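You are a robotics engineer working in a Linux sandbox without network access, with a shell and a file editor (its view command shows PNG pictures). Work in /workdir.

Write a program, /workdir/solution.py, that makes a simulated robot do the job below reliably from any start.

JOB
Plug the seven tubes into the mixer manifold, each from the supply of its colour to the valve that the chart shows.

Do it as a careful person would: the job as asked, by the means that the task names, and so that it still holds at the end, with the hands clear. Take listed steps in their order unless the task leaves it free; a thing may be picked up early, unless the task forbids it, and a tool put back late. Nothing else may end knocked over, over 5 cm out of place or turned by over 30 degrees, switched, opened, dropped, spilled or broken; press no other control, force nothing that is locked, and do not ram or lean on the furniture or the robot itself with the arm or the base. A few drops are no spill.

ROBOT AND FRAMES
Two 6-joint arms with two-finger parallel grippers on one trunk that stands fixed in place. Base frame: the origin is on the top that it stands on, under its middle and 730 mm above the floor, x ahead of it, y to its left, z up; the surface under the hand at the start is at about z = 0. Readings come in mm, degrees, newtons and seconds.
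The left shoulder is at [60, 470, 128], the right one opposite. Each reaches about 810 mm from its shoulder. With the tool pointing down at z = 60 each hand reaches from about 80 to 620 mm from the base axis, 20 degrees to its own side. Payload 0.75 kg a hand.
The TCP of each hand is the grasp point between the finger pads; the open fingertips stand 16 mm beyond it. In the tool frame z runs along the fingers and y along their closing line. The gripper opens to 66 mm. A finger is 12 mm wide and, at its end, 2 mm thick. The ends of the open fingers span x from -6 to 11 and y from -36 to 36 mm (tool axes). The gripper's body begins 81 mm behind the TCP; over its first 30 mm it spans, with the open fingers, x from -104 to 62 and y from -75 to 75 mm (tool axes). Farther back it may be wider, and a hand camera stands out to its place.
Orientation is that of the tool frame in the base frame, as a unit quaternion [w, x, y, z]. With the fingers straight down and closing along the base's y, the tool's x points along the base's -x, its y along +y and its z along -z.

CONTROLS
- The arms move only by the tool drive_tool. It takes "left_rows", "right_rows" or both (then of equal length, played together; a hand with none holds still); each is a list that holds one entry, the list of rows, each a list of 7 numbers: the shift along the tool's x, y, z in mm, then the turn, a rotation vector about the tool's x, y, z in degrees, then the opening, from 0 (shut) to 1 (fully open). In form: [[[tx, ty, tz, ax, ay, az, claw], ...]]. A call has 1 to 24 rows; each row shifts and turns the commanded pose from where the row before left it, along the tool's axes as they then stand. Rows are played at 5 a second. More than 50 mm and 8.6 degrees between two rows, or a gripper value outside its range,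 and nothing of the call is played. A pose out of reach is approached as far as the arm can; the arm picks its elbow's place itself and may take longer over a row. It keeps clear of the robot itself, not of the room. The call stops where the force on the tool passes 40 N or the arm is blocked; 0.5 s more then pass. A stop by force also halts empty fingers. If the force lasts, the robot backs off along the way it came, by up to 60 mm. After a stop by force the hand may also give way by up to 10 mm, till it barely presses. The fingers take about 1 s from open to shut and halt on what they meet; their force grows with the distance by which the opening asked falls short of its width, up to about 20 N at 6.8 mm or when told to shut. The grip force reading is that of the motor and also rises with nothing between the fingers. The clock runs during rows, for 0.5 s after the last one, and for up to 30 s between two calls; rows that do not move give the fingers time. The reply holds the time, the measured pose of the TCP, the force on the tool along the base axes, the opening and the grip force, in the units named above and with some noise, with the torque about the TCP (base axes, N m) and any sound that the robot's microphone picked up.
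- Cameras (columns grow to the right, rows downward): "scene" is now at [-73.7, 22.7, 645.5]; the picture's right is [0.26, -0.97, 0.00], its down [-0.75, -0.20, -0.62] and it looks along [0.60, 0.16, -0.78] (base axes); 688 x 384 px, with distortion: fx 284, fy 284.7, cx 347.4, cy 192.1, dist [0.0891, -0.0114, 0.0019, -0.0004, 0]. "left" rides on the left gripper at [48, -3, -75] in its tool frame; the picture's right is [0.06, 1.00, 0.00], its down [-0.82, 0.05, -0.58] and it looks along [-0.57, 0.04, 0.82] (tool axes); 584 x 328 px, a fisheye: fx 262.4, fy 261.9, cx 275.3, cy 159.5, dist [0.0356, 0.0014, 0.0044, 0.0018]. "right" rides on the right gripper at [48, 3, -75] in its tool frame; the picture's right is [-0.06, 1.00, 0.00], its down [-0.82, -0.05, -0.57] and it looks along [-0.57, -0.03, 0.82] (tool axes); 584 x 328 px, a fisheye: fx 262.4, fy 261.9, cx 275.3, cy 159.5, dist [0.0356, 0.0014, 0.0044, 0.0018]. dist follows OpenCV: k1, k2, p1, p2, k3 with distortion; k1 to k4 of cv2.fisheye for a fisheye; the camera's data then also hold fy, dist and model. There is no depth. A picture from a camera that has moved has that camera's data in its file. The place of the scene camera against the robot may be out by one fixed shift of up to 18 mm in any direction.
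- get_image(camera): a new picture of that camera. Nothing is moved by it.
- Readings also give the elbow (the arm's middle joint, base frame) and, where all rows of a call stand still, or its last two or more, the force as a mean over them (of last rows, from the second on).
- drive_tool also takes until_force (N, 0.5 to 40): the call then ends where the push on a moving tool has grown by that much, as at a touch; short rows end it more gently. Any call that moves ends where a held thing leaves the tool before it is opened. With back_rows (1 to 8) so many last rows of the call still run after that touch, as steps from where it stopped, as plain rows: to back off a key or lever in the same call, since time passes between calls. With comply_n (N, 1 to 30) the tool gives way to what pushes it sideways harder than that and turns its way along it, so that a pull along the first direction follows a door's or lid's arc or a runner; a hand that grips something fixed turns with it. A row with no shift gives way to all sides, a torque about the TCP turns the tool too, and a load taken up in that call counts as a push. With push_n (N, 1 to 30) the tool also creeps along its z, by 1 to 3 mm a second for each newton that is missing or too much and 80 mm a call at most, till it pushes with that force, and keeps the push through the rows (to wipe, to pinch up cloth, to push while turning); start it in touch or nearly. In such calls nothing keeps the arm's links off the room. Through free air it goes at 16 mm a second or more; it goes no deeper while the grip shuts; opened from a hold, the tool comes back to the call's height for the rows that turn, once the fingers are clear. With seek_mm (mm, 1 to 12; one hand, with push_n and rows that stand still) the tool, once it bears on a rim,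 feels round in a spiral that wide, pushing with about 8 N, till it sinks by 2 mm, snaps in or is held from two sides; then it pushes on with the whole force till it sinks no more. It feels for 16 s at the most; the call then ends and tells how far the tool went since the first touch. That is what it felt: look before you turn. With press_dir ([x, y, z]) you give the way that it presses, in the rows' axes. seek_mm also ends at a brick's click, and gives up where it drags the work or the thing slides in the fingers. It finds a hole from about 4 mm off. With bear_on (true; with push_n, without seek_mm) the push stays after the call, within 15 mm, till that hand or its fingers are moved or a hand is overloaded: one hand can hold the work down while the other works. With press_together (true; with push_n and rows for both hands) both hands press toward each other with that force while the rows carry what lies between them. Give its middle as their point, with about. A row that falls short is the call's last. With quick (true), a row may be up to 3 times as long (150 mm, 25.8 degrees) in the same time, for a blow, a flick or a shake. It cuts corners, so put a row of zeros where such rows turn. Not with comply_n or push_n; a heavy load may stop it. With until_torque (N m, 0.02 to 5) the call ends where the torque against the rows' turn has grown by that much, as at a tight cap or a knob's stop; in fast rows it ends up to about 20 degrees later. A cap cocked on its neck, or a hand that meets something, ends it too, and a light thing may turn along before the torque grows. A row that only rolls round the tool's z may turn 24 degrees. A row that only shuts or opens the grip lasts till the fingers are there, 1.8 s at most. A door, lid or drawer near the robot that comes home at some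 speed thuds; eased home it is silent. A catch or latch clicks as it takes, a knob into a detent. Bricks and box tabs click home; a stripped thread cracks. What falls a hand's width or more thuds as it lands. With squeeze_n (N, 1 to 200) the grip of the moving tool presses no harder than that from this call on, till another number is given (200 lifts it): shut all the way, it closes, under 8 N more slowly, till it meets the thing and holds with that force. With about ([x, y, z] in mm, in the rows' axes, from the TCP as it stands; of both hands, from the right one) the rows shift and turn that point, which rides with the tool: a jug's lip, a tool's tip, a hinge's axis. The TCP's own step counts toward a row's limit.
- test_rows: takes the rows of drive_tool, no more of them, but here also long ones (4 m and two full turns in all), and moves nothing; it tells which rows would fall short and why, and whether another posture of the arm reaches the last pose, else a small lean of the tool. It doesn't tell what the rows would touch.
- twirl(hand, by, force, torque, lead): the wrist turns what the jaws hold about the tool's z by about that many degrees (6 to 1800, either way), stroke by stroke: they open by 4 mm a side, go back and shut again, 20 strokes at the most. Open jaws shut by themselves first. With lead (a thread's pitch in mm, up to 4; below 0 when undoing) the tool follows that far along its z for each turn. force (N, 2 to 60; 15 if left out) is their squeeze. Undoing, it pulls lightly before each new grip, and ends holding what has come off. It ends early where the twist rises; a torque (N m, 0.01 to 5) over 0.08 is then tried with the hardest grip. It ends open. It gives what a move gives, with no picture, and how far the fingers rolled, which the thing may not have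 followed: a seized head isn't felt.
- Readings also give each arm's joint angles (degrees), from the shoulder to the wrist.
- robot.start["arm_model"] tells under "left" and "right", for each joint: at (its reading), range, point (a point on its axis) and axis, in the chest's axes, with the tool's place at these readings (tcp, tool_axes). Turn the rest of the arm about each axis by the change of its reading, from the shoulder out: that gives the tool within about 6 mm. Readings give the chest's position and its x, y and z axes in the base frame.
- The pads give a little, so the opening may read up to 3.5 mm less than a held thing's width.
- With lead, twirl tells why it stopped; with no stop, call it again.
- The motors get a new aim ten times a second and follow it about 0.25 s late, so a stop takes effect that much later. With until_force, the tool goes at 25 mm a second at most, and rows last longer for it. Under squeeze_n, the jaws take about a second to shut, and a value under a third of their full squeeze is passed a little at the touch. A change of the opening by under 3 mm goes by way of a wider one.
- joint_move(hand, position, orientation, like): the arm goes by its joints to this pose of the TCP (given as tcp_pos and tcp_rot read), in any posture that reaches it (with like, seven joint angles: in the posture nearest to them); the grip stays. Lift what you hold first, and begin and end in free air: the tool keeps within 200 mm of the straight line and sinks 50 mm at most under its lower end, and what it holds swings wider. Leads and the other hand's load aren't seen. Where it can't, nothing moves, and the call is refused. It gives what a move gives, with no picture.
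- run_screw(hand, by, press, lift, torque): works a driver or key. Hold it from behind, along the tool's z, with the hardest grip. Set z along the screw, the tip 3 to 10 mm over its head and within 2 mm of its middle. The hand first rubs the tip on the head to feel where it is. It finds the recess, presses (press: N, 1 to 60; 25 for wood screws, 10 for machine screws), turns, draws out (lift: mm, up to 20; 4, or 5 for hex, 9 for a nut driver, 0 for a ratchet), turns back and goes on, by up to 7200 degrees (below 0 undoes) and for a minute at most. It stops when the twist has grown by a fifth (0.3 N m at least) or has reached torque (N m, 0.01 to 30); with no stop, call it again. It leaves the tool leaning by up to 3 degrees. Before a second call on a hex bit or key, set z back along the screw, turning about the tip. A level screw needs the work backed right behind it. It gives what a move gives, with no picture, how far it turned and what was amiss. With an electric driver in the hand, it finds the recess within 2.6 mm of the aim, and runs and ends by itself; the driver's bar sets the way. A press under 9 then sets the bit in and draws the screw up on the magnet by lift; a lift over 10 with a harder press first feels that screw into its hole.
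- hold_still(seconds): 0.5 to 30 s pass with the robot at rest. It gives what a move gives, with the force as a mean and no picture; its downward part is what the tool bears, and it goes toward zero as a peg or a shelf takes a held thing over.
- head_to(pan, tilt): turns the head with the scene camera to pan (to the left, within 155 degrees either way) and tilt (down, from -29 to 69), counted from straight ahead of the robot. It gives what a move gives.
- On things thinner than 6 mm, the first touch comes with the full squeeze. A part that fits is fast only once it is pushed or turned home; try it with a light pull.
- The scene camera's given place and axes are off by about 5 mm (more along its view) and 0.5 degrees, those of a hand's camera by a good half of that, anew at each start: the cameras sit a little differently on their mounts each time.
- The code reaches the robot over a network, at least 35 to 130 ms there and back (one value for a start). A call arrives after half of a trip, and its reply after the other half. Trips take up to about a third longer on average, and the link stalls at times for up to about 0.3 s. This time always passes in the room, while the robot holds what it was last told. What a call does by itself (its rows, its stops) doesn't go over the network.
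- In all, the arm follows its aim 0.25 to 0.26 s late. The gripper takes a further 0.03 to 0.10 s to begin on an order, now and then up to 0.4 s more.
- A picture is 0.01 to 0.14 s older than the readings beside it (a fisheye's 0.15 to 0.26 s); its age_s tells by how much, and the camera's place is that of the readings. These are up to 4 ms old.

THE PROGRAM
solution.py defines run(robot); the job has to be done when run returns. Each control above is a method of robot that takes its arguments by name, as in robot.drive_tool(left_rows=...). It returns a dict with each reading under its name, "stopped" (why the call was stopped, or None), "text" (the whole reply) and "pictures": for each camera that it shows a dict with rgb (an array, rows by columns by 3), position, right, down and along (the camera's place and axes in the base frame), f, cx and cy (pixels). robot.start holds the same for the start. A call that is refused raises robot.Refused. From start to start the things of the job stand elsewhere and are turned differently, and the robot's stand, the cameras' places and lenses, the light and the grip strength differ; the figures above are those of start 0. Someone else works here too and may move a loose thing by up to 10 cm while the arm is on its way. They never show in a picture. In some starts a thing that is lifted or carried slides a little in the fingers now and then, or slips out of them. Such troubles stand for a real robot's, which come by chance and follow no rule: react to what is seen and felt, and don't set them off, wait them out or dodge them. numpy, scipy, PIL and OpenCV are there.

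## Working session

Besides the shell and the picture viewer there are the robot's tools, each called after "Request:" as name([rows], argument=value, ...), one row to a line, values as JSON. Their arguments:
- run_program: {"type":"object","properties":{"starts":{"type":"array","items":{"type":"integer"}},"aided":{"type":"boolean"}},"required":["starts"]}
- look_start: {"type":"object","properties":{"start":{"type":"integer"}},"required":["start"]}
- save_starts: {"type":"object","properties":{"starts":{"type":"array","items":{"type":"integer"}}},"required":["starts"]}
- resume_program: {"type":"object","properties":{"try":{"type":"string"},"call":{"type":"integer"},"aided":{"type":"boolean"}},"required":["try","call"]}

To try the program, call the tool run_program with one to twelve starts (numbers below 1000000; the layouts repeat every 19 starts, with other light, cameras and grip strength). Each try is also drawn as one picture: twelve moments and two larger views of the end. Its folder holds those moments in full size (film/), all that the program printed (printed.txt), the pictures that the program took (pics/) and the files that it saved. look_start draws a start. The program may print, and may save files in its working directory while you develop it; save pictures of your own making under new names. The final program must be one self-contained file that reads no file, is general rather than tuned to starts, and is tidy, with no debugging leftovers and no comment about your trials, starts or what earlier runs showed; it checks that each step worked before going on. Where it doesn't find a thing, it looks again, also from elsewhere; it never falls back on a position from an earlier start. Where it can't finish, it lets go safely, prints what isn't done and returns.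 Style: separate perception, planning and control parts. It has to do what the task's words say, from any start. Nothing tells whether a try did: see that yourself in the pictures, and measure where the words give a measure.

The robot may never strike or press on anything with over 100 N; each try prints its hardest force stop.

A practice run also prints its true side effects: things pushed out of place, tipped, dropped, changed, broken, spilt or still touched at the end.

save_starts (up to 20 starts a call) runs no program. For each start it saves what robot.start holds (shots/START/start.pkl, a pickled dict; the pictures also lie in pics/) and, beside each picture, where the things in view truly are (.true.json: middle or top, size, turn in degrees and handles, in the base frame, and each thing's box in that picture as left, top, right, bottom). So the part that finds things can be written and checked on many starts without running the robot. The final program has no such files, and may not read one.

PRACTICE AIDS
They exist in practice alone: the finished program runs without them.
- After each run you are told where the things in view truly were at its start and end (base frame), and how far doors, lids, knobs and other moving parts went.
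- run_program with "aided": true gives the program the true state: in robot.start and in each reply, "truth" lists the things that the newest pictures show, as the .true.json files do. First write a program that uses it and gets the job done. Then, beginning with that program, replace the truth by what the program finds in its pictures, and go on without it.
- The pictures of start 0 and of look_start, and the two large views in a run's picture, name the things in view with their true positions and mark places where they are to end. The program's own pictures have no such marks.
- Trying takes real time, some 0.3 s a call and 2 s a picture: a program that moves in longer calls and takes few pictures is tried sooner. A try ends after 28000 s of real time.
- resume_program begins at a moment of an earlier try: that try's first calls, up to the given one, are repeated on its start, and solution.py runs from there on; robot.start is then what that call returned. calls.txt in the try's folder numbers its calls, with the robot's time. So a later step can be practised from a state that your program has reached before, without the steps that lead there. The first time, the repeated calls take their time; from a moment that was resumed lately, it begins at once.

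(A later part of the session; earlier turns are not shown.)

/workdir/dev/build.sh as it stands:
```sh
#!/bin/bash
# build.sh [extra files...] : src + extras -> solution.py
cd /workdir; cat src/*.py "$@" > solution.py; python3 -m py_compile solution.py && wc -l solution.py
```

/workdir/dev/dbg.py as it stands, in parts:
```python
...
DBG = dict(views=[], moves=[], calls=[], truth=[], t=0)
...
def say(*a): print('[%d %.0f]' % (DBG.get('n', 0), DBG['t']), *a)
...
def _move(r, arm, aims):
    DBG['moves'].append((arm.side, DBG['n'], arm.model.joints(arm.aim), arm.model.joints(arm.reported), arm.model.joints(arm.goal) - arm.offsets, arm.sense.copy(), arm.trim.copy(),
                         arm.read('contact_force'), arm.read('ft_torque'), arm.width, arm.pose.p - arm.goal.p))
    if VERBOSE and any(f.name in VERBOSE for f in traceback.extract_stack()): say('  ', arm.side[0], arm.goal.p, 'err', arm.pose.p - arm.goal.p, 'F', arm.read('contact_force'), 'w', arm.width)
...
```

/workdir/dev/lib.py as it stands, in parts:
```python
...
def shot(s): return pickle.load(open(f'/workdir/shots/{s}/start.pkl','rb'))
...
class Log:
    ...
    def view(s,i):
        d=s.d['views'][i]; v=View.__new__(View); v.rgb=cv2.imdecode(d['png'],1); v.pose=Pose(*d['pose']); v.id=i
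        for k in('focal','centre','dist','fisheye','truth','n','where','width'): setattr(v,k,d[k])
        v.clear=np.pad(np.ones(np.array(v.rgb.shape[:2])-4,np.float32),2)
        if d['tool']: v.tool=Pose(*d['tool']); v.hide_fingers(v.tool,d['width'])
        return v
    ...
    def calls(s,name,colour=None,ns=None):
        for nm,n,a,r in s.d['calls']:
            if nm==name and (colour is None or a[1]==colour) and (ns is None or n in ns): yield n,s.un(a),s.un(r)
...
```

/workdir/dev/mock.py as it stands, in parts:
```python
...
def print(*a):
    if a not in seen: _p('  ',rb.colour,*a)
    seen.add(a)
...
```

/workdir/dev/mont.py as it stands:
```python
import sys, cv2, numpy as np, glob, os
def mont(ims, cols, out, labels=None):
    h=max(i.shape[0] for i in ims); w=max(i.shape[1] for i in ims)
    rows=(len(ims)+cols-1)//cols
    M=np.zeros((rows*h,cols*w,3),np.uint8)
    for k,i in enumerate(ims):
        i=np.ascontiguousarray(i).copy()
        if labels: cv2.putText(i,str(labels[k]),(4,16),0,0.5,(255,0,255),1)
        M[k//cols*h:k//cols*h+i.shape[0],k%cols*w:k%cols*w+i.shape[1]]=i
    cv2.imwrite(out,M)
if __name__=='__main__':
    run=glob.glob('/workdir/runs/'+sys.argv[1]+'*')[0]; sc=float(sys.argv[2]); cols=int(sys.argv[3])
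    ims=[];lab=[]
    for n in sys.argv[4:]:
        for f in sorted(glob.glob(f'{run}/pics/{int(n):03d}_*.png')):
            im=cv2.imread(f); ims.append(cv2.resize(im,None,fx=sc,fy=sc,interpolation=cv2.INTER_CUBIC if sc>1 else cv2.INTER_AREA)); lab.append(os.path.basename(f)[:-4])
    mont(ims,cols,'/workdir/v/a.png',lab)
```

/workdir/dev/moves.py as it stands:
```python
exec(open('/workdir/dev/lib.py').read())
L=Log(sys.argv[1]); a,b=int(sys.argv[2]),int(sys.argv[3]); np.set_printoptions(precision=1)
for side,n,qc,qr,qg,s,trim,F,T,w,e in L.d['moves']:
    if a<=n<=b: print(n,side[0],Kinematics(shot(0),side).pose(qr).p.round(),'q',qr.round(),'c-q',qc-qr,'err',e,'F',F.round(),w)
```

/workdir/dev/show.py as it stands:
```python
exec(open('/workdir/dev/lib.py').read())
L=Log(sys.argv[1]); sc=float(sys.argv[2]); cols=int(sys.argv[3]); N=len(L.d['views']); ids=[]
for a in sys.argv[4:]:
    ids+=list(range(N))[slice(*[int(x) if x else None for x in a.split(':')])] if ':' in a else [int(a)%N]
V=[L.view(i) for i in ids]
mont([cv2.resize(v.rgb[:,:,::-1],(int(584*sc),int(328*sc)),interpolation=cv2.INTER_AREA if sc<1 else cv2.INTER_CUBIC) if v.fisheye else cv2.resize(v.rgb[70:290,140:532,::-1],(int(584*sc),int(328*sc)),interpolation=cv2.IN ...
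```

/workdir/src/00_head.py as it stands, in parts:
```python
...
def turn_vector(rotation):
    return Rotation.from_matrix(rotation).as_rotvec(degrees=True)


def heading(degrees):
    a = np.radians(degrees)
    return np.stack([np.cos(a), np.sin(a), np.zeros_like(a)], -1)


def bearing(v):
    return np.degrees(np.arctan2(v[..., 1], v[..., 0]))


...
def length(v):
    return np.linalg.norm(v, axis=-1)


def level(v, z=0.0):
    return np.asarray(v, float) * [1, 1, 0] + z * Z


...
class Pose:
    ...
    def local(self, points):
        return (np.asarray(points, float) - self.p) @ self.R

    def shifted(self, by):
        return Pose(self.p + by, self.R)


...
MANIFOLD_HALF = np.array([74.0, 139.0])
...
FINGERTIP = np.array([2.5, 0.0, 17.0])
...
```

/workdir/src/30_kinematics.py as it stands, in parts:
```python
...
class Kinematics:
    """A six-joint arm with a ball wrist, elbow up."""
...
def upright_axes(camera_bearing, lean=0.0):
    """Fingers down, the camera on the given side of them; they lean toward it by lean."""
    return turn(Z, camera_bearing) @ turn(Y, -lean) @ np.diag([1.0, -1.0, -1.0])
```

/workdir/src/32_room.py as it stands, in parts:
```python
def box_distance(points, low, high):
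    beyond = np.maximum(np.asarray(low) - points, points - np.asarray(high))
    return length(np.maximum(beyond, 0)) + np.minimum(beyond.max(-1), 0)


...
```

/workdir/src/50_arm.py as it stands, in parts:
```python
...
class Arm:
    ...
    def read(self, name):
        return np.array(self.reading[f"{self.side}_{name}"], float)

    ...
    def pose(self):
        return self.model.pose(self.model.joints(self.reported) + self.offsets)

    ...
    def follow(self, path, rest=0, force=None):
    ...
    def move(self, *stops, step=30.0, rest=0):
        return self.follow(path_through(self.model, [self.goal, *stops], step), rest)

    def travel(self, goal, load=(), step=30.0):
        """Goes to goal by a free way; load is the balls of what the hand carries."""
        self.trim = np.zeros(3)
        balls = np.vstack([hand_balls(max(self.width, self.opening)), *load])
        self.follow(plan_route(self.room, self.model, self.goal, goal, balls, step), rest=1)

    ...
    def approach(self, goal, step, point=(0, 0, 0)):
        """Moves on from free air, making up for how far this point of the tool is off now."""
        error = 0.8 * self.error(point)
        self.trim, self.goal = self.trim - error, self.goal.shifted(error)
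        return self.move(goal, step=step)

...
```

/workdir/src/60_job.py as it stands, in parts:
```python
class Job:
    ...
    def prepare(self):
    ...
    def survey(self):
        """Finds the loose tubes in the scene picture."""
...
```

```bash
cd /workdir; for s in 8 0; do grep -v -e track_ -e 'cal ' runs/019_start$s/printed.txt | tr -s ' ' | cut -c1-170; done; python3 dev/show.py 019_start8 0.8 4 13:26
```

```text
[36 73] [344.9 194.5 34.3] [-1.2 0.1 -1.1]
[37 79] r [341.6 26.1 68.4] err [-0.1 -0.5 -3.3] F [-2.8 -3.8 1.2] w 0.0
[38 81] r [341.7 31.1 28.4] err [ 1.4 -1.9 -4.1] F [ 0.9 -0.1 1.8] w 0.0
[39 82] r [342. 46.1 28.4] err [ 9.5 -12.3 -10.7] F [ -3. -11.2 -1. ] w 0.0
[42 84] r [342.2 56.1 28.4] err [ 12.9 -18.8 -11.3] F [ -8.2 -19.9 2.8] w 0.0
[43 85] r [342.4 66.1 28.4] err [ 19.3 -21.5 -11.2] F [ -6.6 -20.4 2.2] w 0.0
[44 87] r [342.6 76.1 28.4] err [ 25. -24.3 -11.5] F [ -7.8 -22.2 2.9] w 0.0
[47 88] r [342.8 86.1 28.4] err [ 30.4 -26.5 -11.3] F [ -6.4 -21.9 1.7] w 0.0
[48 90] r [343. 96.1 28.4] err [ 36.1 -28.1 -11.3] F [ -6.9 -22.7 3.1] w 0.0
[49 91] r [343.2 106.1 28.4] err [ 40.7 -30.2 -11.4] F [ -5.3 -23. 3.1] w 0.0
[52 93] r [343.4 116.1 28.4] err [ 45.2 -32.2 -11.4] F [ -4.6 -24.1 2.7] w 0.0
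[53 94] r [343.6 126.1 28.4] err [ 49.4 -33.3 -11.5] F [ -4.3 -23.1 3.3] w 0.0
[54 96] r [343.8 136.1 28.4] err [ 53.8 -34.5 -11.5] F [ -3.5 -22.9 2.9] w 0.0
[57 100] r [397.5 86.5 76.9] err [ 2.4 -0.2 -6.4] F [-5. -7.2 -1.3] w 0.0
[67 120] [358.1 255.1 33.7] [-1. -0. 12.1]
[68 126] l [322.8 419.8 68.4] err [ 0.9 -3.4 0.9] F [0.4 1.1 0.8] w 0.0
[69 127] l [323.8 414.9 28.4] err [-0.7 -1.8 0.7] F [-0.7 0.7 1.1] w 0.0
[70 129] l [327. 400.2 28.4] err [ 3. 7.9 -0.2] F [-3.9 9.3 0.8] w 0.0
[73 130] l [329.1 390.5 28.4] err [ 3.3 16.9 -1.4] F [-6.7 16. -0.3] w 0.0
[74 132] l [331.2 380.7 28.4] err [ 4.6 27.6 -2.3] F [-7.9 23.2 -0.2] w 0.0
[75 133] l [333.3 370.9 28.4] err [ 4.3 18.9 -1.2] F [-6. 16.4 0.4] w 0.0
[78 135] l [335.4 361.1 28.4] err [ 4. 18.1 -1.9] F [-5.3 15.6 1.3] w 0.0
[79 138] l [339.3 394.3 86.5] err [-0.1 -2.4 4. ] F [-0.2 -0.3 -1.6] w 0.0
[89 158] [363.1 225.8 34.1] [-1.1 -0.1 11.2]
[89 158] real 138.07912182807922
 
[36 73] [405.8 172.1 32.6] [ 0.2 -0.1 1.4]
[37 79] r [410. 3.7 68.4] err [ 2. -1.5 -1.6] F [-5.1 -4.7 0.2] w 0.0
[38 80] r [409.8 8.7 28.4] err [ 1.8 -2.7 -2.1] F [0.5 0.2 1.5] w 0.0
[39 82] r [409.5 23.7 28.4] err [ 3.4 -6.5 -4.8] F [-5.1 -7.6 0.4] w 0.0
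[42 84] r [409.2 33.7 28.4] err [ 13.8 -16. -8.1] F [ -5.4 -13.2 0. ] w 0.0
[43 85] r [409. 43.7 28.4] err [ 23.6 -25.6 -10.7] F [ -6.7 -17.2 0.4] w 0.0
[44 86] r [408.7 53.7 28.4] err [ 33.9 -35.1 -12.6] F [ -5.9 -21.2 0. ] w 0.0
[47 88] r [408.5 63.7 28.4] err [ 44.9 -44.7 -12.7] F [ -6.1 -25.1 1.5] w 0.0
[48 91] r [453.4 4. 75.7] err [ 1.6 -3.9 -8.7] F [ 0.5 0.6 -2.3] w 0.0
[50 96] [405.8 172.1 32.6] [ 0.2 -0.1 1.4]
[51 101] l [401.7 340.5 68.4] err [0.9 0.2 0.2] F [1.1 0.5 1.5] w 0.0
[52 103] l [401.8 335.5 28.4] err [1.4 0.6 1.3] F [0.6 0.1 1.2] w 0.0
[53 104] l [402.2 320.5 28.4] err [4.8 7.1 0.5] F [-2.1 5.1 1.2] w 0.0
[56 106] l [402.4 310.5 28.4] err [ 7.7 17.3 -0.3] F [-2.6 10.2 0.5] w 0.0
[57 107] l [402.7 300.5 28.4] err [11.1 27.3 -1.2] F [-4.2 14.6 0.9] w 0.0
[58 108] l [402.9 290.5 28.4] err [15.1 37.3 -2.3] F [-3.5 18.5 1.8] w 0.0
[61 110] l [403.2 280.5 28.4] err [19. 47.4 -3.3] F [-4.3 23. 0.5] w 0.0
[62 113] l [422.2 342.9 85.1] err [ 0.1 -1. 2.4] F [ 0.4 0. -2.1] w 0.0
[64 117] [405.8 172.1 32.6] [ 0.2 -0.1 1.4]
[64 117] real 99.0231864452362
 
```

View /workdir/v/a.png

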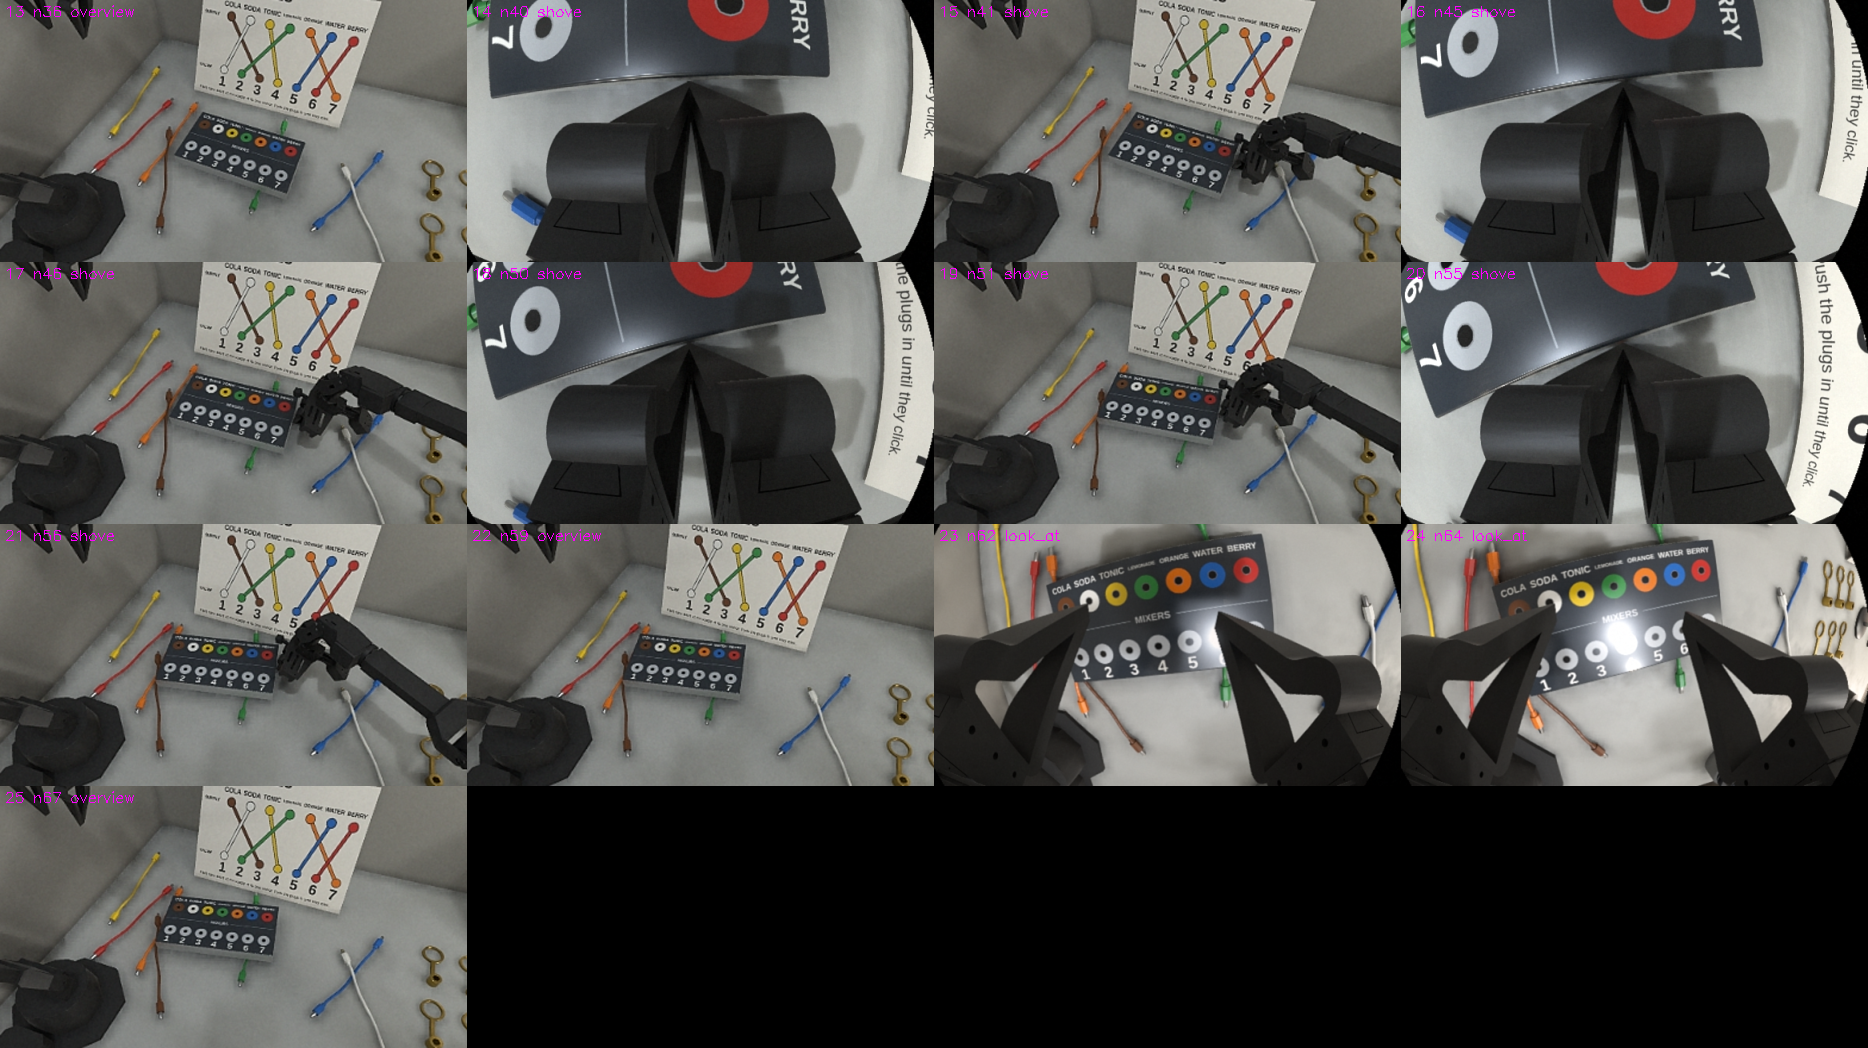

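```bash
cd /workdir; cat > dev/x4.py <<'E'
VERBOSE=()
def shove(job,arm,x,sign,dist,skew=0,lift=.3):
    M=job.room.manifold; d=heading(bearing(sign*M.R[:,1])+skew)
    R=upright_axes(bearing(d),25)
    start=Pose(level(M([x,-sign*139,0]),18)-R@FINGERTIP-4*d,R)
    arm.opening=0; arm.travel(start.shifted(40*Z-15*d)); arm.move(start.shifted(-10*d),step=10); arm.approach(start,5); out=[]
    try:
        for _ in range(dist//5+12):
            gone=(arm.pose(FINGERTIP)-start(FINGERTIP))@d; F=arm.read('contact_force')
            out.append('%.0f:%s e%s'%(gone,F.round(),(arm.pose(FINGERTIP)-start(FINGERTIP)-gone*d)[::2].round()))
            if gone>dist: break
            arm.follow([start.shifted((gone+9)*d)],force=np.clip(-F@d,0,31)*(d+lift*Z))
    except Setback as e: say(e)
    say(' | '.join(out[::2]).replace('.','').replace('  ',' '))
    arm.move(arm.pose); arm.move(arm.pose.shifted(-10*d),arm.pose.shifted(-15*d+60*Z),step=10)
    job.survey(); say(job.room.manifold.p,turn_vector(job.room.manifold.R))
@debugged
def run(robot):
    job=DBG['job']=Job(robot); job.prepare(); tubes=job.survey(); say(job.room.manifold.p,turn_vector(job.room.manifold.R))
    tilt=turn_vector(job.room.manifold.R)[0]
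    if tilt<-.8:
        for _ in range(3): shove(job,job.right,0,1,45,lift=0)
    elif tilt<-.25:
        shove(job,job.right,50,1,30,18,lift=0)
    else:
        shove(job,job.left,62,-1,30); shove(job,job.left,-62,-1,30,-15); shove(job,job.left,0,-1,30,lift=.6)
E
bash dev/build.sh dev/dbg.py dev/x4.py
```

```text
1692 solution.py
```

Request:
run_program(starts=[8,0,14], aided=true)

```text
start 8: the program ran to its end; ended at 160 s after 95 calls; force stops 0; side effects: none; picture: runs/020_start8/film.png
truly, at the start (base frame, mm): brown tube middle [220.0, 338.0, 6.0]; brown plug middle [109.0, 288.0, 7.0], turned 114.0 degrees; brown plug middle [331.0, 388.0, 8.0], turned 115.0 degrees; white tube middle [267.0, -118.0, 6.0]; white plug middle [160.0, -176.0, 7.0], turned 118.0 degrees; white plug middle [374.0, -58.0, 8.0], turned 120.0 degrees; yellow tube middle [409.0, 530.0, 5.0]; yellow plug middle [287.0, 522.0, 7.0], turned 94.0 degrees; yellow plug middle [531.0, 538.0, 7.0], turned 94.0 degrees; green tube middle [329.0, 115.0, 6.0]; green plug middle [207.0, 115.0, 21.0], turned 89.0 degrees; green plug middle [453.0, 115.0, 18.0], turned 94.0 degrees; orange tube middle [315.0, 374.0, 5.0]; orange plug middle [193.0, 379.0, 7.0], turned 88.0 degrees; orange plug middle [437.0, 369.0, 7.0], turned 88.0 degrees; blue tube middle [331.0, -79.0, 5.0]
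truly, at the end (base frame, mm): brown tube middle [211.0, 395.0, 6.0]; brown plug middle [114.0, 321.0, 7.0], turned 131.0 degrees; brown plug middle [318.0, 452.0, 8.0], turned 112.0 degrees; white tube middle [267.0, -118.0, 6.0]; white plug middle [160.0, -176.0, 7.0], turned 118.0 degrees; white plug middle [374.0, -58.0, 8.0], turned 120.0 degrees; yellow tube middle [409.0, 530.0, 5.0]; yellow plug middle [287.0, 522.0, 7.0], turned 94.0 degrees; yellow plug middle [531.0, 538.0, 7.0], turned 94.0 degrees; green tube middle [336.0, 202.0, 3.0]; green plug middle [216.0, 184.0, 10.0], turned -80.0 degrees; green plug middle [457.0, 218.0, 10.0], turned -83.0 degrees; orange tube middle [302.0, 436.0, 5.0]; orange plug middle [180.0, 431.0, 7.0], turned 95.0 degrees; orange plug middle [423.0, 430.0, 7.0], turned 83.0 degrees; blue tube middle [331.0, -79.0, 5.0]

start 0: the program ran to its end; ended at 167 s after 110 calls; force stops 1, the hardest at 40 N; side effects: none; picture: runs/020_start0/film.png
truly, at the start (base frame, mm): brown tube middle [448.0, 405.0, 5.0]; brown plug middle [327.0, 399.0, 7.0], turned 94.0 degrees; brown plug middle [570.0, 409.0, 7.0], turned 91.0 degrees; white tube middle [261.0, -110.0, 5.0]; white plug middle [140.0, -128.0, 7.0], turned 98.0 degrees; white plug middle [382.0, -93.0, 7.0], turned 98.0 degrees; yellow tube middle [481.0, 481.0, 5.0]; yellow plug middle [359.0, 475.0, 7.0], turned 93.0 degrees; yellow plug middle [603.0, 487.0, 7.0], turned 93.0 degrees; green tube middle [349.0, -2.0, 5.0]; green plug middle [227.0, 1.0, 7.0], turned 89.0 degrees; green plug middle [471.0, -5.0, 7.0], turned 89.0 degrees; orange tube middle [366.0, 370.0, 5.0]; orange plug middle [244.0, 368.0, 7.0], turned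 91.0 degrees; orange plug middle [488.0, 373.0, 7.0], turned 91.0 degrees; blue tube middle [369.0, -52.0, 5.0]
truly, at the end (base frame, mm): brown tube middle [448.0, 405.0, 5.0]; brown plug middle [327.0, 399.0, 7.0], turned 94.0 degrees; brown plug middle [570.0, 409.0, 7.0], turned 91.0 degrees; white tube middle [261.0, -110.0, 5.0]; white plug middle [140.0, -128.0, 7.0], turned 98.0 degrees; white plug middle [382.0, -93.0, 7.0], turned 98.0 degrees; yellow tube middle [481.0, 481.0, 5.0]; yellow plug middle [359.0, 475.0, 7.0], turned 93.0 degrees; yellow plug middle [603.0, 487.0, 7.0], turned 93.0 degrees; green tube middle [349.0, -10.0, 5.0]; green plug middle [228.0, 0.0, 7.0], turned 82.0 degrees; green plug middle [471.0, -6.0, 7.0], turned 95.0 degrees; orange tube middle [366.0, 370.0, 5.0]; orange plug middle [244.0, 368.0, 7.0], turned 91.0 degrees; orange plug middle [488.0, 373.0, 7.0], turned 91.0 degrees; blue tube middle [369.0, -52.0, 5.0]

start 14: the program ran to its end; ended at 111 s after 60 calls; force stops 0; side effects: none; picture: runs/020_start14/film.png
truly, at the start (base frame, mm): brown tube middle [288.0, 309.0, 30.0]; brown plug middle [224.0, 210.0, 11.0], turned 138.0 degrees; brown plug middle [355.0, 407.0, 11.0], turned 152.0 degrees; white tube middle [405.0, -131.0, 5.0]; white plug middle [284.0, -126.0, 7.0], turned 87.0 degrees; white plug middle [527.0, -137.0, 7.0], turned 87.0 degrees; yellow tube middle [307.0, 474.0, 5.0]; yellow plug middle [192.0, 433.0, 7.0], turned 110.0 degrees; yellow plug middle [422.0, 516.0, 7.0], turned 110.0 degrees; green tube middle [375.0, 18.0, 24.0]; green plug middle [266.0, 69.0, 43.0], turned 67.0 degrees; green plug middle [486.0, -30.0, 9.0], turned 69.0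 degrees; orange tube middle [382.0, 397.0, 5.0]; orange plug middle [261.0, 406.0, 8.0], turned 84.0 degrees; orange plug middle [504.0, 390.0, 7.0], turned 88.0 degrees; blue tube middle [362.0, 10.0, 4.0]
truly, at the end (base frame, mm): brown tube middle [269.0, 349.0, 27.0]; brown plug middle [172.0, 280.0, 9.0], turned -54.0 degrees; brown plug middle [365.0, 418.0, 9.0], turned -55.0 degrees; white tube middle [405.0, -131.0, 5.0]; white plug middle [284.0, -126.0, 7.0], turned 87.0 degrees; white plug middle [527.0, -137.0, 7.0], turned 87.0 degrees; yellow tube middle [307.0, 474.0, 5.0]; yellow plug middle [192.0, 433.0, 7.0], turned 110.0 degrees; yellow plug middle [422.0, 516.0, 7.0], turned 110.0 degrees; green tube middle [380.0, 37.0, 22.0]; green plug middle [281.0, 105.0, 44.0], turned 55.0 degrees; green plug middle [481.0, -30.0, 8.0], turned 57.0 degrees; orange tube middle [382.0, 397.0, 6.0]; orange plug middle [261.0, 406.0, 8.0], turned 85.0 degrees; orange plug middle [504.0, 390.0, 7.0], turned 88.0 degrees; blue tube middle [378.0, 44.0, 4.0]
```

```bash
cd /workdir; for s in 8 14 0; do grep -v -e track_ -e 'cal ' runs/020_start$s/printed.txt | tr -s ' ' | cut -c1-370; done; cat > dev/scenes.py <<'E'
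exec(open('/workdir/dev/lib.py').read())
ims=[];lab=[]
for a in sys.argv[2:]:
    r,*sl=a.split(':'); L=Log(r); I=[i for i,v in enumerate(L.d['views']) if not v['fisheye'] and v['where'][-1]!='prepare']
    for i in I[slice(*[int(x) if x else None for x in sl or ['','']])]:
        v=L.view(i); ims.append(cv2.resize(v.rgb[100:270,190:490,::-1],None,fx=1.3,fy=1.3,interpolation=cv2.INTER_CUBIC)); lab.append(f'{r[4:]} {i} n{v.n}')
mont(ims,int(sys.argv[1]),'/workdir/v/a.png',lab)
E
python3 dev/scenes.py 5 020_start8:::2 020_start14:1::2 020_start0
```

```text
[36 72] [344.7 194.7 34. ] [-1.1 0.2 -1.2]
[47 87] -9:[ -4 -12 0] e[ 7 -5] | -4:[ -3 -21 -0] e[11 -2] | 4:[ -5 -30 0] e[14 -1] | 34:[ -3 -23 1] e[11 4] | 50:[ -3 -22 -0] e[15 4]
[59 111] [344.8 252.5 33.6] [-1.2 0.1 3. ]
[83 136] -8:[-2 -9 1] e[ 7 -5] | -8:[ 1 -19 1] e[14 -6] | -4:[ -2 -24 0] e[14 2] | 11:[ -3 -26 1] e[13 2] | 30:[ -2 -25 1] e[10 3] | 30:[ 2 -26 1] e[14 11] | 31:[ 5 -16 2] e[15 9] | 30:[ -2 -14 -1] e[7 4] | 30:[ 1 -15 1] e[12 11] | 31:[ 2 -14 1] e[12 11] | 30:[ 5 -1 -3] e[ 7 -7]
[95 160] [342.3 290.2 33.7] [-1.1 0.3 5.9]
[95 160] [('shove', 1672), ('travel', 1223), ('plan_route', 927)] Setback('the arm has no free way')
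[95 160] real 134.41947865486145
 
[36 72] [345.5 182.9 33.2] [-0.5 -0.4 -2.4]
[48 87] -3:[-5 -7 -0] e[ 0 -2] | -3:[ 4 -11 1] e[ 3 -4] | -3:[ 0 -17 1] e[ 3 -5] | -3:[ -3 -25 0] e[ 2 -4] | 20:[ -5 -25 1] e[-11 0]
[60 111] [346.3 220. 32.7] [-0.6 0.1 1.7]
[60 111] real 95.64050126075745
 
[36 72] [406.4 171.5 33.5] [ 0. -0.2 1.4]
[57 94] -3:[-4 2 1] e[ 3 -0] | -3:[-4 10 -1] e[7 0] | -3:[-2 14 -0] e[7 0] | -4:[-3 16 -1] e[7 0] | -4:[-3 18 -1] e[8 1] | -4:[-2 17 -0] e[8 1] | -4:[-3 17 -1] e[8 1] | -4:[-2 16 -1] e[8 2] | -4:[-1 16 -1] e[8 2]
[61 101] [406.4 171.5 33.5] [ 0. -0.2 1.4]
[82 122] -4:[1 2 2] e[ 1 -2] | -4:[ 2 12 -0] e[ 1 -3] | -4:[-0 19 -2] e[-1 -3] | -3:[-0 20 -1] e[-1 -3] | 1:[ 1 19 1] e[-2 -2] | 6:[ 0 17 -0] e[-2 -2] | 10:[-1 21 4] e[-3 -2] | 18:[-4 19 -1] e[-1 -1] | 23:[-6 21 -0] e[-0 -1]
[94 145] [407.1 145.2 32.4] [0. 0.1 7.9]
[106 160] the left arm fell short: stopped in row 1 (left hand): the force on the tool passed its limit at 40 N (the readings are from after the stop); the commanded pose is now the measured one
[106 160] -3:[-4 3 0] e[ 2 -0] | -3:[-6 17 -2] e[8 1] | -2:[-3 21 -3] e[12 3] | 2:[-6 21 -0] e[16 8] | 7:[-7 21 0] e[18 11]
[110 167] [407.1 145.2 32.4] [0. 0.1 7.9]
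[110 167] real 131.87548351287842
 
```

View /workdir/v/a.png

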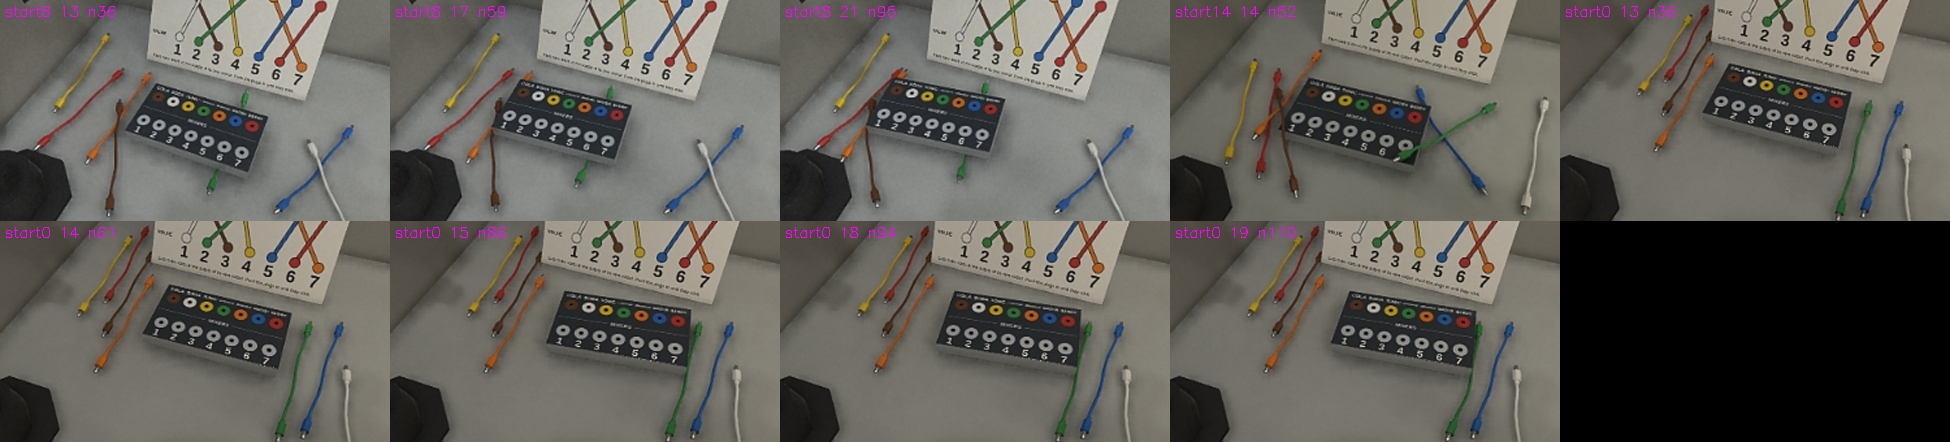

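```bash
cd /workdir; python3 - <<'E'
exec(open('/workdir/dev/lib.py').read())
L=Log('018_start14'); np.set_printoptions(precision=1)
for side,n,qc,qr,qg,s,trim,F,T,w,e in L.d['moves']:
    K=Kinematics(shot(0),side); p=K.pose(qg).p
    if n<470 and p[2]>290 and (length(p-[280,480,330])<25 or length(p-[190,-330,300])<25): print(n,side[0],K.pose(qc).p-K.pose(qr).p,qc-qr,s)
for r,c in(('018_start14','blue'),('018_start8','green')):
    L=Log(r)
    for n,a,t in list(L.calls('trace_tube',c))[:9]:
        if t: M=a[3]; d=box_distance(M.local(t.points)[:,:2],-MANIFOLD_HALF,MANIFOLD_HALF); print(r,n,len(a[0]),d.min().round(1),(d<2).sum(),t.points[d.argmin()],t.seen[d<2].mean().round(2),t.points[[0,-1]].round().tolist())
E
```

```text
3 r [-1.8 -1.9 -0. ] [-0.6 -0.2  0.1  0.6  0.5 -0.3] [ 1. -1.  1. -1.  1.  1.]
4 l [-2.6 -0.3 -0.3] [ 0.4 -0.3  0.3 -0.4  0.3  0. ] [-1. -1.  1.  1.  1. -1.]
24 l [ 1.  -0.2  2.5] [ 0.1  0.4 -0.8 -0.   0.6  0.4] [-1.  1. -1.  1.  1.  1.]
35 r [-1.1 -0.4  3.7] [-0.9 -0.1 -0.7  1.   0.5 -0.3] [-1. -1. -1.  1.  1.  1.]
53 l [-1.8 -3.4  5.3] [ 1.2 -0.2 -0.9 -0.4  0.7  1. ] [ 1. -1. -1. -1.  1. -1.]
72 l [-1.2 -2.1  4.2] [ 0.7 -0.6 -0.4 -0.2 -0.   0.9] [-1.  -1.  -1.   0.9  1.   1. ]
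95 l [-2.8 -2.8  3.9] [ 0.9 -0.9 -0.1 -0.3 -0.   1.1] [-1. -1. -1.  1.  1.  1.]
174 l [-2.4 -2.2  3.5] [ 0.8 -0.8 -0.1 -0.3 -0.   1.1] [-1. -1. -1.  1.  1.  1.]
192 l [-2.8 -3.3  0.5] [ 1.8 -0.5  0.3 -1.1  0.2  1.3] [-1. -1.  1.  1.  1. -1.]
210 l [ 0.2 -3.   0.7] [ 1.9  0.2 -0.3 -1.2  0.3  1.4] [-1. -1.  1.  1.  1. -1.]
229 r [0.1 1.5 1.6] [ 0.6  0.4 -0.6 -0.4  0.3  0.9] [-1. -1. -1.  1.  1.  1.]
237 l [ 1.5 -2.6  5.8] [ 1.7  0.1 -1.3 -1.1  0.3  1.5] [-1. -1. -1.  1.  1.  1.]
256 r [-0.3  2.   2.9] [ 0.6  0.5 -0.9 -0.2  0.6  0.4] [-1. -1. -1. -1.  1.  1.]
264 l [ 0.6 -2.1  6.8] [ 1.5 -0.3 -1.2 -1.1  0.1  1.5] [-1. -1. -1.  1.  1.  1.]
281 r [-0.6  2.   4. ] [ 0.4  0.6 -1.2  0.1  0.8  0.4] [-1. -1. -1. -1.  1.  1.]
361 l [-0.1 -0.8  6.3] [ 1.2 -0.3 -1.1 -1.1  0.3  1.1] [-1. -1. -1.  1.  1.  1.]
382 r [0.1 1.7 5.5] [ 0.2  0.6 -1.5  0.1  1.   0.3] [-1. -1. -1. -1.  1.  1.]
403 r [0.  2.4 5.7] [ 0.6  0.6 -1.5 -0.1  0.9  0.5] [-1. -1. -1. -1.  1.  1.]
424 r [1.3 0.7 4.7] [-0.2  0.6 -1.3  0.   0.9 -0.2] [-1. -1. -1. -1.  1.  1.]
445 r [0.2 0.6 4.5] [ 0.3  0.4 -1.2 -0.2  0.8  0.2] [-1. -1. -1. -1.  1.  1.]
464 r [0.7 1.  6.6] [ 0.2  0.6 -1.7 -0.1  1.1 -0. ] [-1. -1. -1. -1.  1.  1.]
018_start14 36 1 -0.4 4 [412.9  41.5   5. ] 0.08 [[268.0, -58.0, 5.0], [467.0, 71.0, 5.0]]
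018_start14 54 1 -0.4 4 [412.9  41.5   5. ] 0.08 [[268.0, -58.0, 5.0], [467.0, 71.0, 5.0]]
018_start14 59 2 0.1 4 [412.2  41.    5. ] 0.34 [[257.0, -57.0, 3.0], [458.0, 66.0, 3.0]]
018_start14 73 1 0.1 4 [413.5  41.    5. ] 0.11 [[269.0, -59.0, 5.0], [468.0, 71.0, 5.0]]
018_start14 96 1 -0.3 4 [413.3  41.4   5. ] 0.09 [[269.0, -59.0, 5.0], [468.0, 71.0, 5.0]]
018_start14 175 1 -0.5 5 [413.1  41.3   5. ] 0.24 [[266.0, -59.0, 5.0], [467.0, 67.0, 5.0]]
018_start14 179 2 -1.4 6 [411.6  42.2   3.9] 0.0 [[268.0, -59.0, 3.0], [458.0, 68.0, 6.0]]
018_start14 193 1 -1.6 6 [411.7  42.4   5. ] 0.0 [[264.0, -66.0, 5.0], [459.0, 63.0, 5.0]]
018_start14 197 2 -2.1 6 [411.7  43.    6. ] 0.03 [[259.0, -67.0, 3.0], [454.0, 64.0, 3.0]]
018_start8 36 1 -65.2 76 [350. 120.   5.] 0.01 [[236.0, 119.0, 5.0], [474.0, 122.0, 5.0]]
018_start8 115 1 -62.9 76 [332.2 118.    5. ] 0.01 [[226.0, 121.0, 5.0], [464.0, 117.0, 5.0]]
018_start8 138 1 -63.8 76 [334.2 118.9   5. ] 0.01 [[226.0, 121.0, 5.0], [464.0, 117.0, 5.0]]
018_start8 226 1 -62.9 76 [332.2 118.    5. ] 0.01 [[226.0, 120.0, 5.0], [464.0, 117.0, 5.0]]
018_start8 308 1 -63.5 76 [352.3 118.    5. ] 0.01 [[230.0, 120.0, 5.0], [468.0, 119.0, 5.0]]
018_start8 312 2 -64.9 81 [351.4 119.4   3. ] 0.01 [[238.0, 118.0, 3.0], [456.0, 118.0, 18.0]]
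018_start8 323 1 -63.5 76 [352.3 118.    5. ] 0.01 [[230.0, 120.0, 5.0], [468.0, 119.0, 5.0]]
018_start8 327 2 -65.0 79 [351.4 119.5   3. ] 0.01 [[238.0, 118.0, 3.0], [458.0, 118.0, 18.0]]
018_start8 338 1 -63.5 76 [352.3 118.    5. ] 0.01 [[230.0, 120.0, 5.0], [468.0, 119.0, 5.0]]
```

```bash
cd /workdir; python3 - <<'E'
exec(open('/workdir/dev/lib.py').read())
for d in sorted(glob.glob('runs/01[78]_*')):
    L=Log(os.path.basename(d)); out={}
    for nm,n,a,t in L.d['calls']:
        if nm=='trace_tube' and t and n<620:
            M=Pose(*a[3][1:]); dd=box_distance(M.local(t[2])[:,:2],-MANIFOLD_HALF,MANIFOLD_HALF)
            if dd.min()<12: out.setdefault(t[1],[]).append(('s' if len(a[0])==1 else 'H')+'%.0f'%dd.min())
    print(L.name,{k:' '.join(v[:9]) for k,v in out.items()})
E
python3 dev/moves.py 018_start5 225 232;python3 dev/moves.py 018_start5 563 568; python3 dev/moves.py 018_start8 548 553
```

```text
017_start0 {}
017_start1 {'orange': 's4 H5 s5 s5 H6 s7 H6 s8 H9'}
017_start3 {}
017_start9 {}
018_start10 {'green': 's4 s4 H10 s4 s3 H5'}
018_start11 {}
018_start12 {}
018_start14 {'brown': 's-23 H-15', 'green': 's-21 s-21 H-14', 'blue': 's-0 s-0 H0 s0 s-0 s-0 H-1 s-2 H-2'}
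018_start2 {'brown': 's-24 H-32'}
018_start4 {}
018_start5 {}
018_start8 {'green': 's-65 s-63 s-64 s-63 s-63 H-65 s-63 H-65 s-63'}
226 l [264. 365.  32.] q [  28.   -8.  140.   -1.   51. -158.] c-q [ 0.1  0.7  0.7 -0.3 -1.4  0.3] err [-0.3  0.6 -1.6] F [ 0. -1.  2.] 20.1
227 l [265. 365.  17.] q [  28.   -5.  141.   -2.   47. -157.] c-q [ 0.2  0.7  0.6 -0.1 -1.2  0.1] err [ 0.3  0.3 -0.9] F [1. 0. 1.] 20.1
228 l [264. 365.  16.] q [  28.   -5.  141.   -2.   47. -157.] c-q [ 0.2  1.   0.5 -0.1 -1.3  0. ] err [-0.4  0.7 -0.1] F [0. 1. 7.] 20.2
229 l [264. 365.  16.] q [  28.   -5.  141.   -2.   47. -157.] c-q [ 0.2  1.3  0.7 -0.2 -1.8 -0.3] err [-0.4  0.5  1.9] F [-5.  3. 20.] 20.6
231 l [263. 367.  16.] q [  28.   -5.  142.   -2.   47. -157.] c-q [-0.1 -0.1  0.1 -0.2 -0.3  0.3] err [-1.  -0.4 -0. ] F [-2.  0.  0.] 30.1
232 l [265. 367.  69.] q [  28.  -13.  137.   -2.   59. -157.] c-q [-0.  -0.9 -0.1  0.1 -0.3  0.1] err [ 0.1 -0.2  2.8] F [ 1. -1. -3.] 30.2
563 l [216. 380.  32.] q [  32.  -17.  149.   -2.   51. -127.] c-q [-0.2  0.4  0.4  0.3 -0.9 -0.3] err [-1.8  1.7 -1.9] F [0. 0. 1.] 20.0
564 l [217. 379.  18.] q [  32.  -14.  150.   -2.   47. -127.] c-q [ 0.   0.5  0.4  0.3 -0.8  0.1] err [-0.2  0.4 -0.4] F [ 1. -1.  1.] 20.0
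565 l [217. 379.  16.] q [  32.  -14.  150.   -2.   47. -126.] c-q [-0.   0.6  0.3  0.3 -0.9 -0. ] err [-0.5  0.5 -0.3] F [ 0. -1.  2.] 20.0
566 l [217. 378.  16.] q [  32.  -14.  150.   -2.   47. -127.] c-q [ 0.   1.   0.5  0.2 -1.3  0.1] err [-0.4  0.3  1.6] F [-7.  4. 24.] 19.5
568 l [217. 379.  16.] q [  32.  -14.  150.   -2.   46. -126.] c-q [-0.1 -0.1  0.1  0.4 -0.1 -0.7] err [ 0.2  0.5 -0.1] F [-0.  0. -0.] 29.8
548 l [214. 367.  35.] q [  32.  -17.  149.    2.   51. -118.] c-q [-0.   0.7  0.1  0.3 -0.3 -0.3] err [-0.3  0.1  0.6] F [ 1. -0.  2.] 20.1
549 l [215. 367.  19.] q [  32.  -14.  150.    1.   46. -118.] c-q [-0.   0.6  0.1  0.4 -0.3 -0.3] err [0.2 0.2 0.3] F [0. 0. 2.] 20.1
550 l [215. 368.  17.] q [  32.  -14.  150.    2.   46. -118.] c-q [ 0.2  0.7  0.1  0.3 -0.2  0.1] err [0.4 0.6 0.2] F [ 0. -1.  2.] 20.1
551 l [215. 368.  17.] q [  32.  -14.  150.    2.   46. -118.] c-q [ 0.2  1.   0.2  0.2 -0.6  0.3] err [0.5 0.5 1.7] F [-4.  1. 18.] 20.7
553 l [215. 368.  16.] q [  32.  -14.  150.    2.   46. -119.] c-q [-0.1 -0.   0.  -0.   0.  -0.1] err [-0.1 -0.2 -0. ] F [ 3.  0. -0.] 29.7
```

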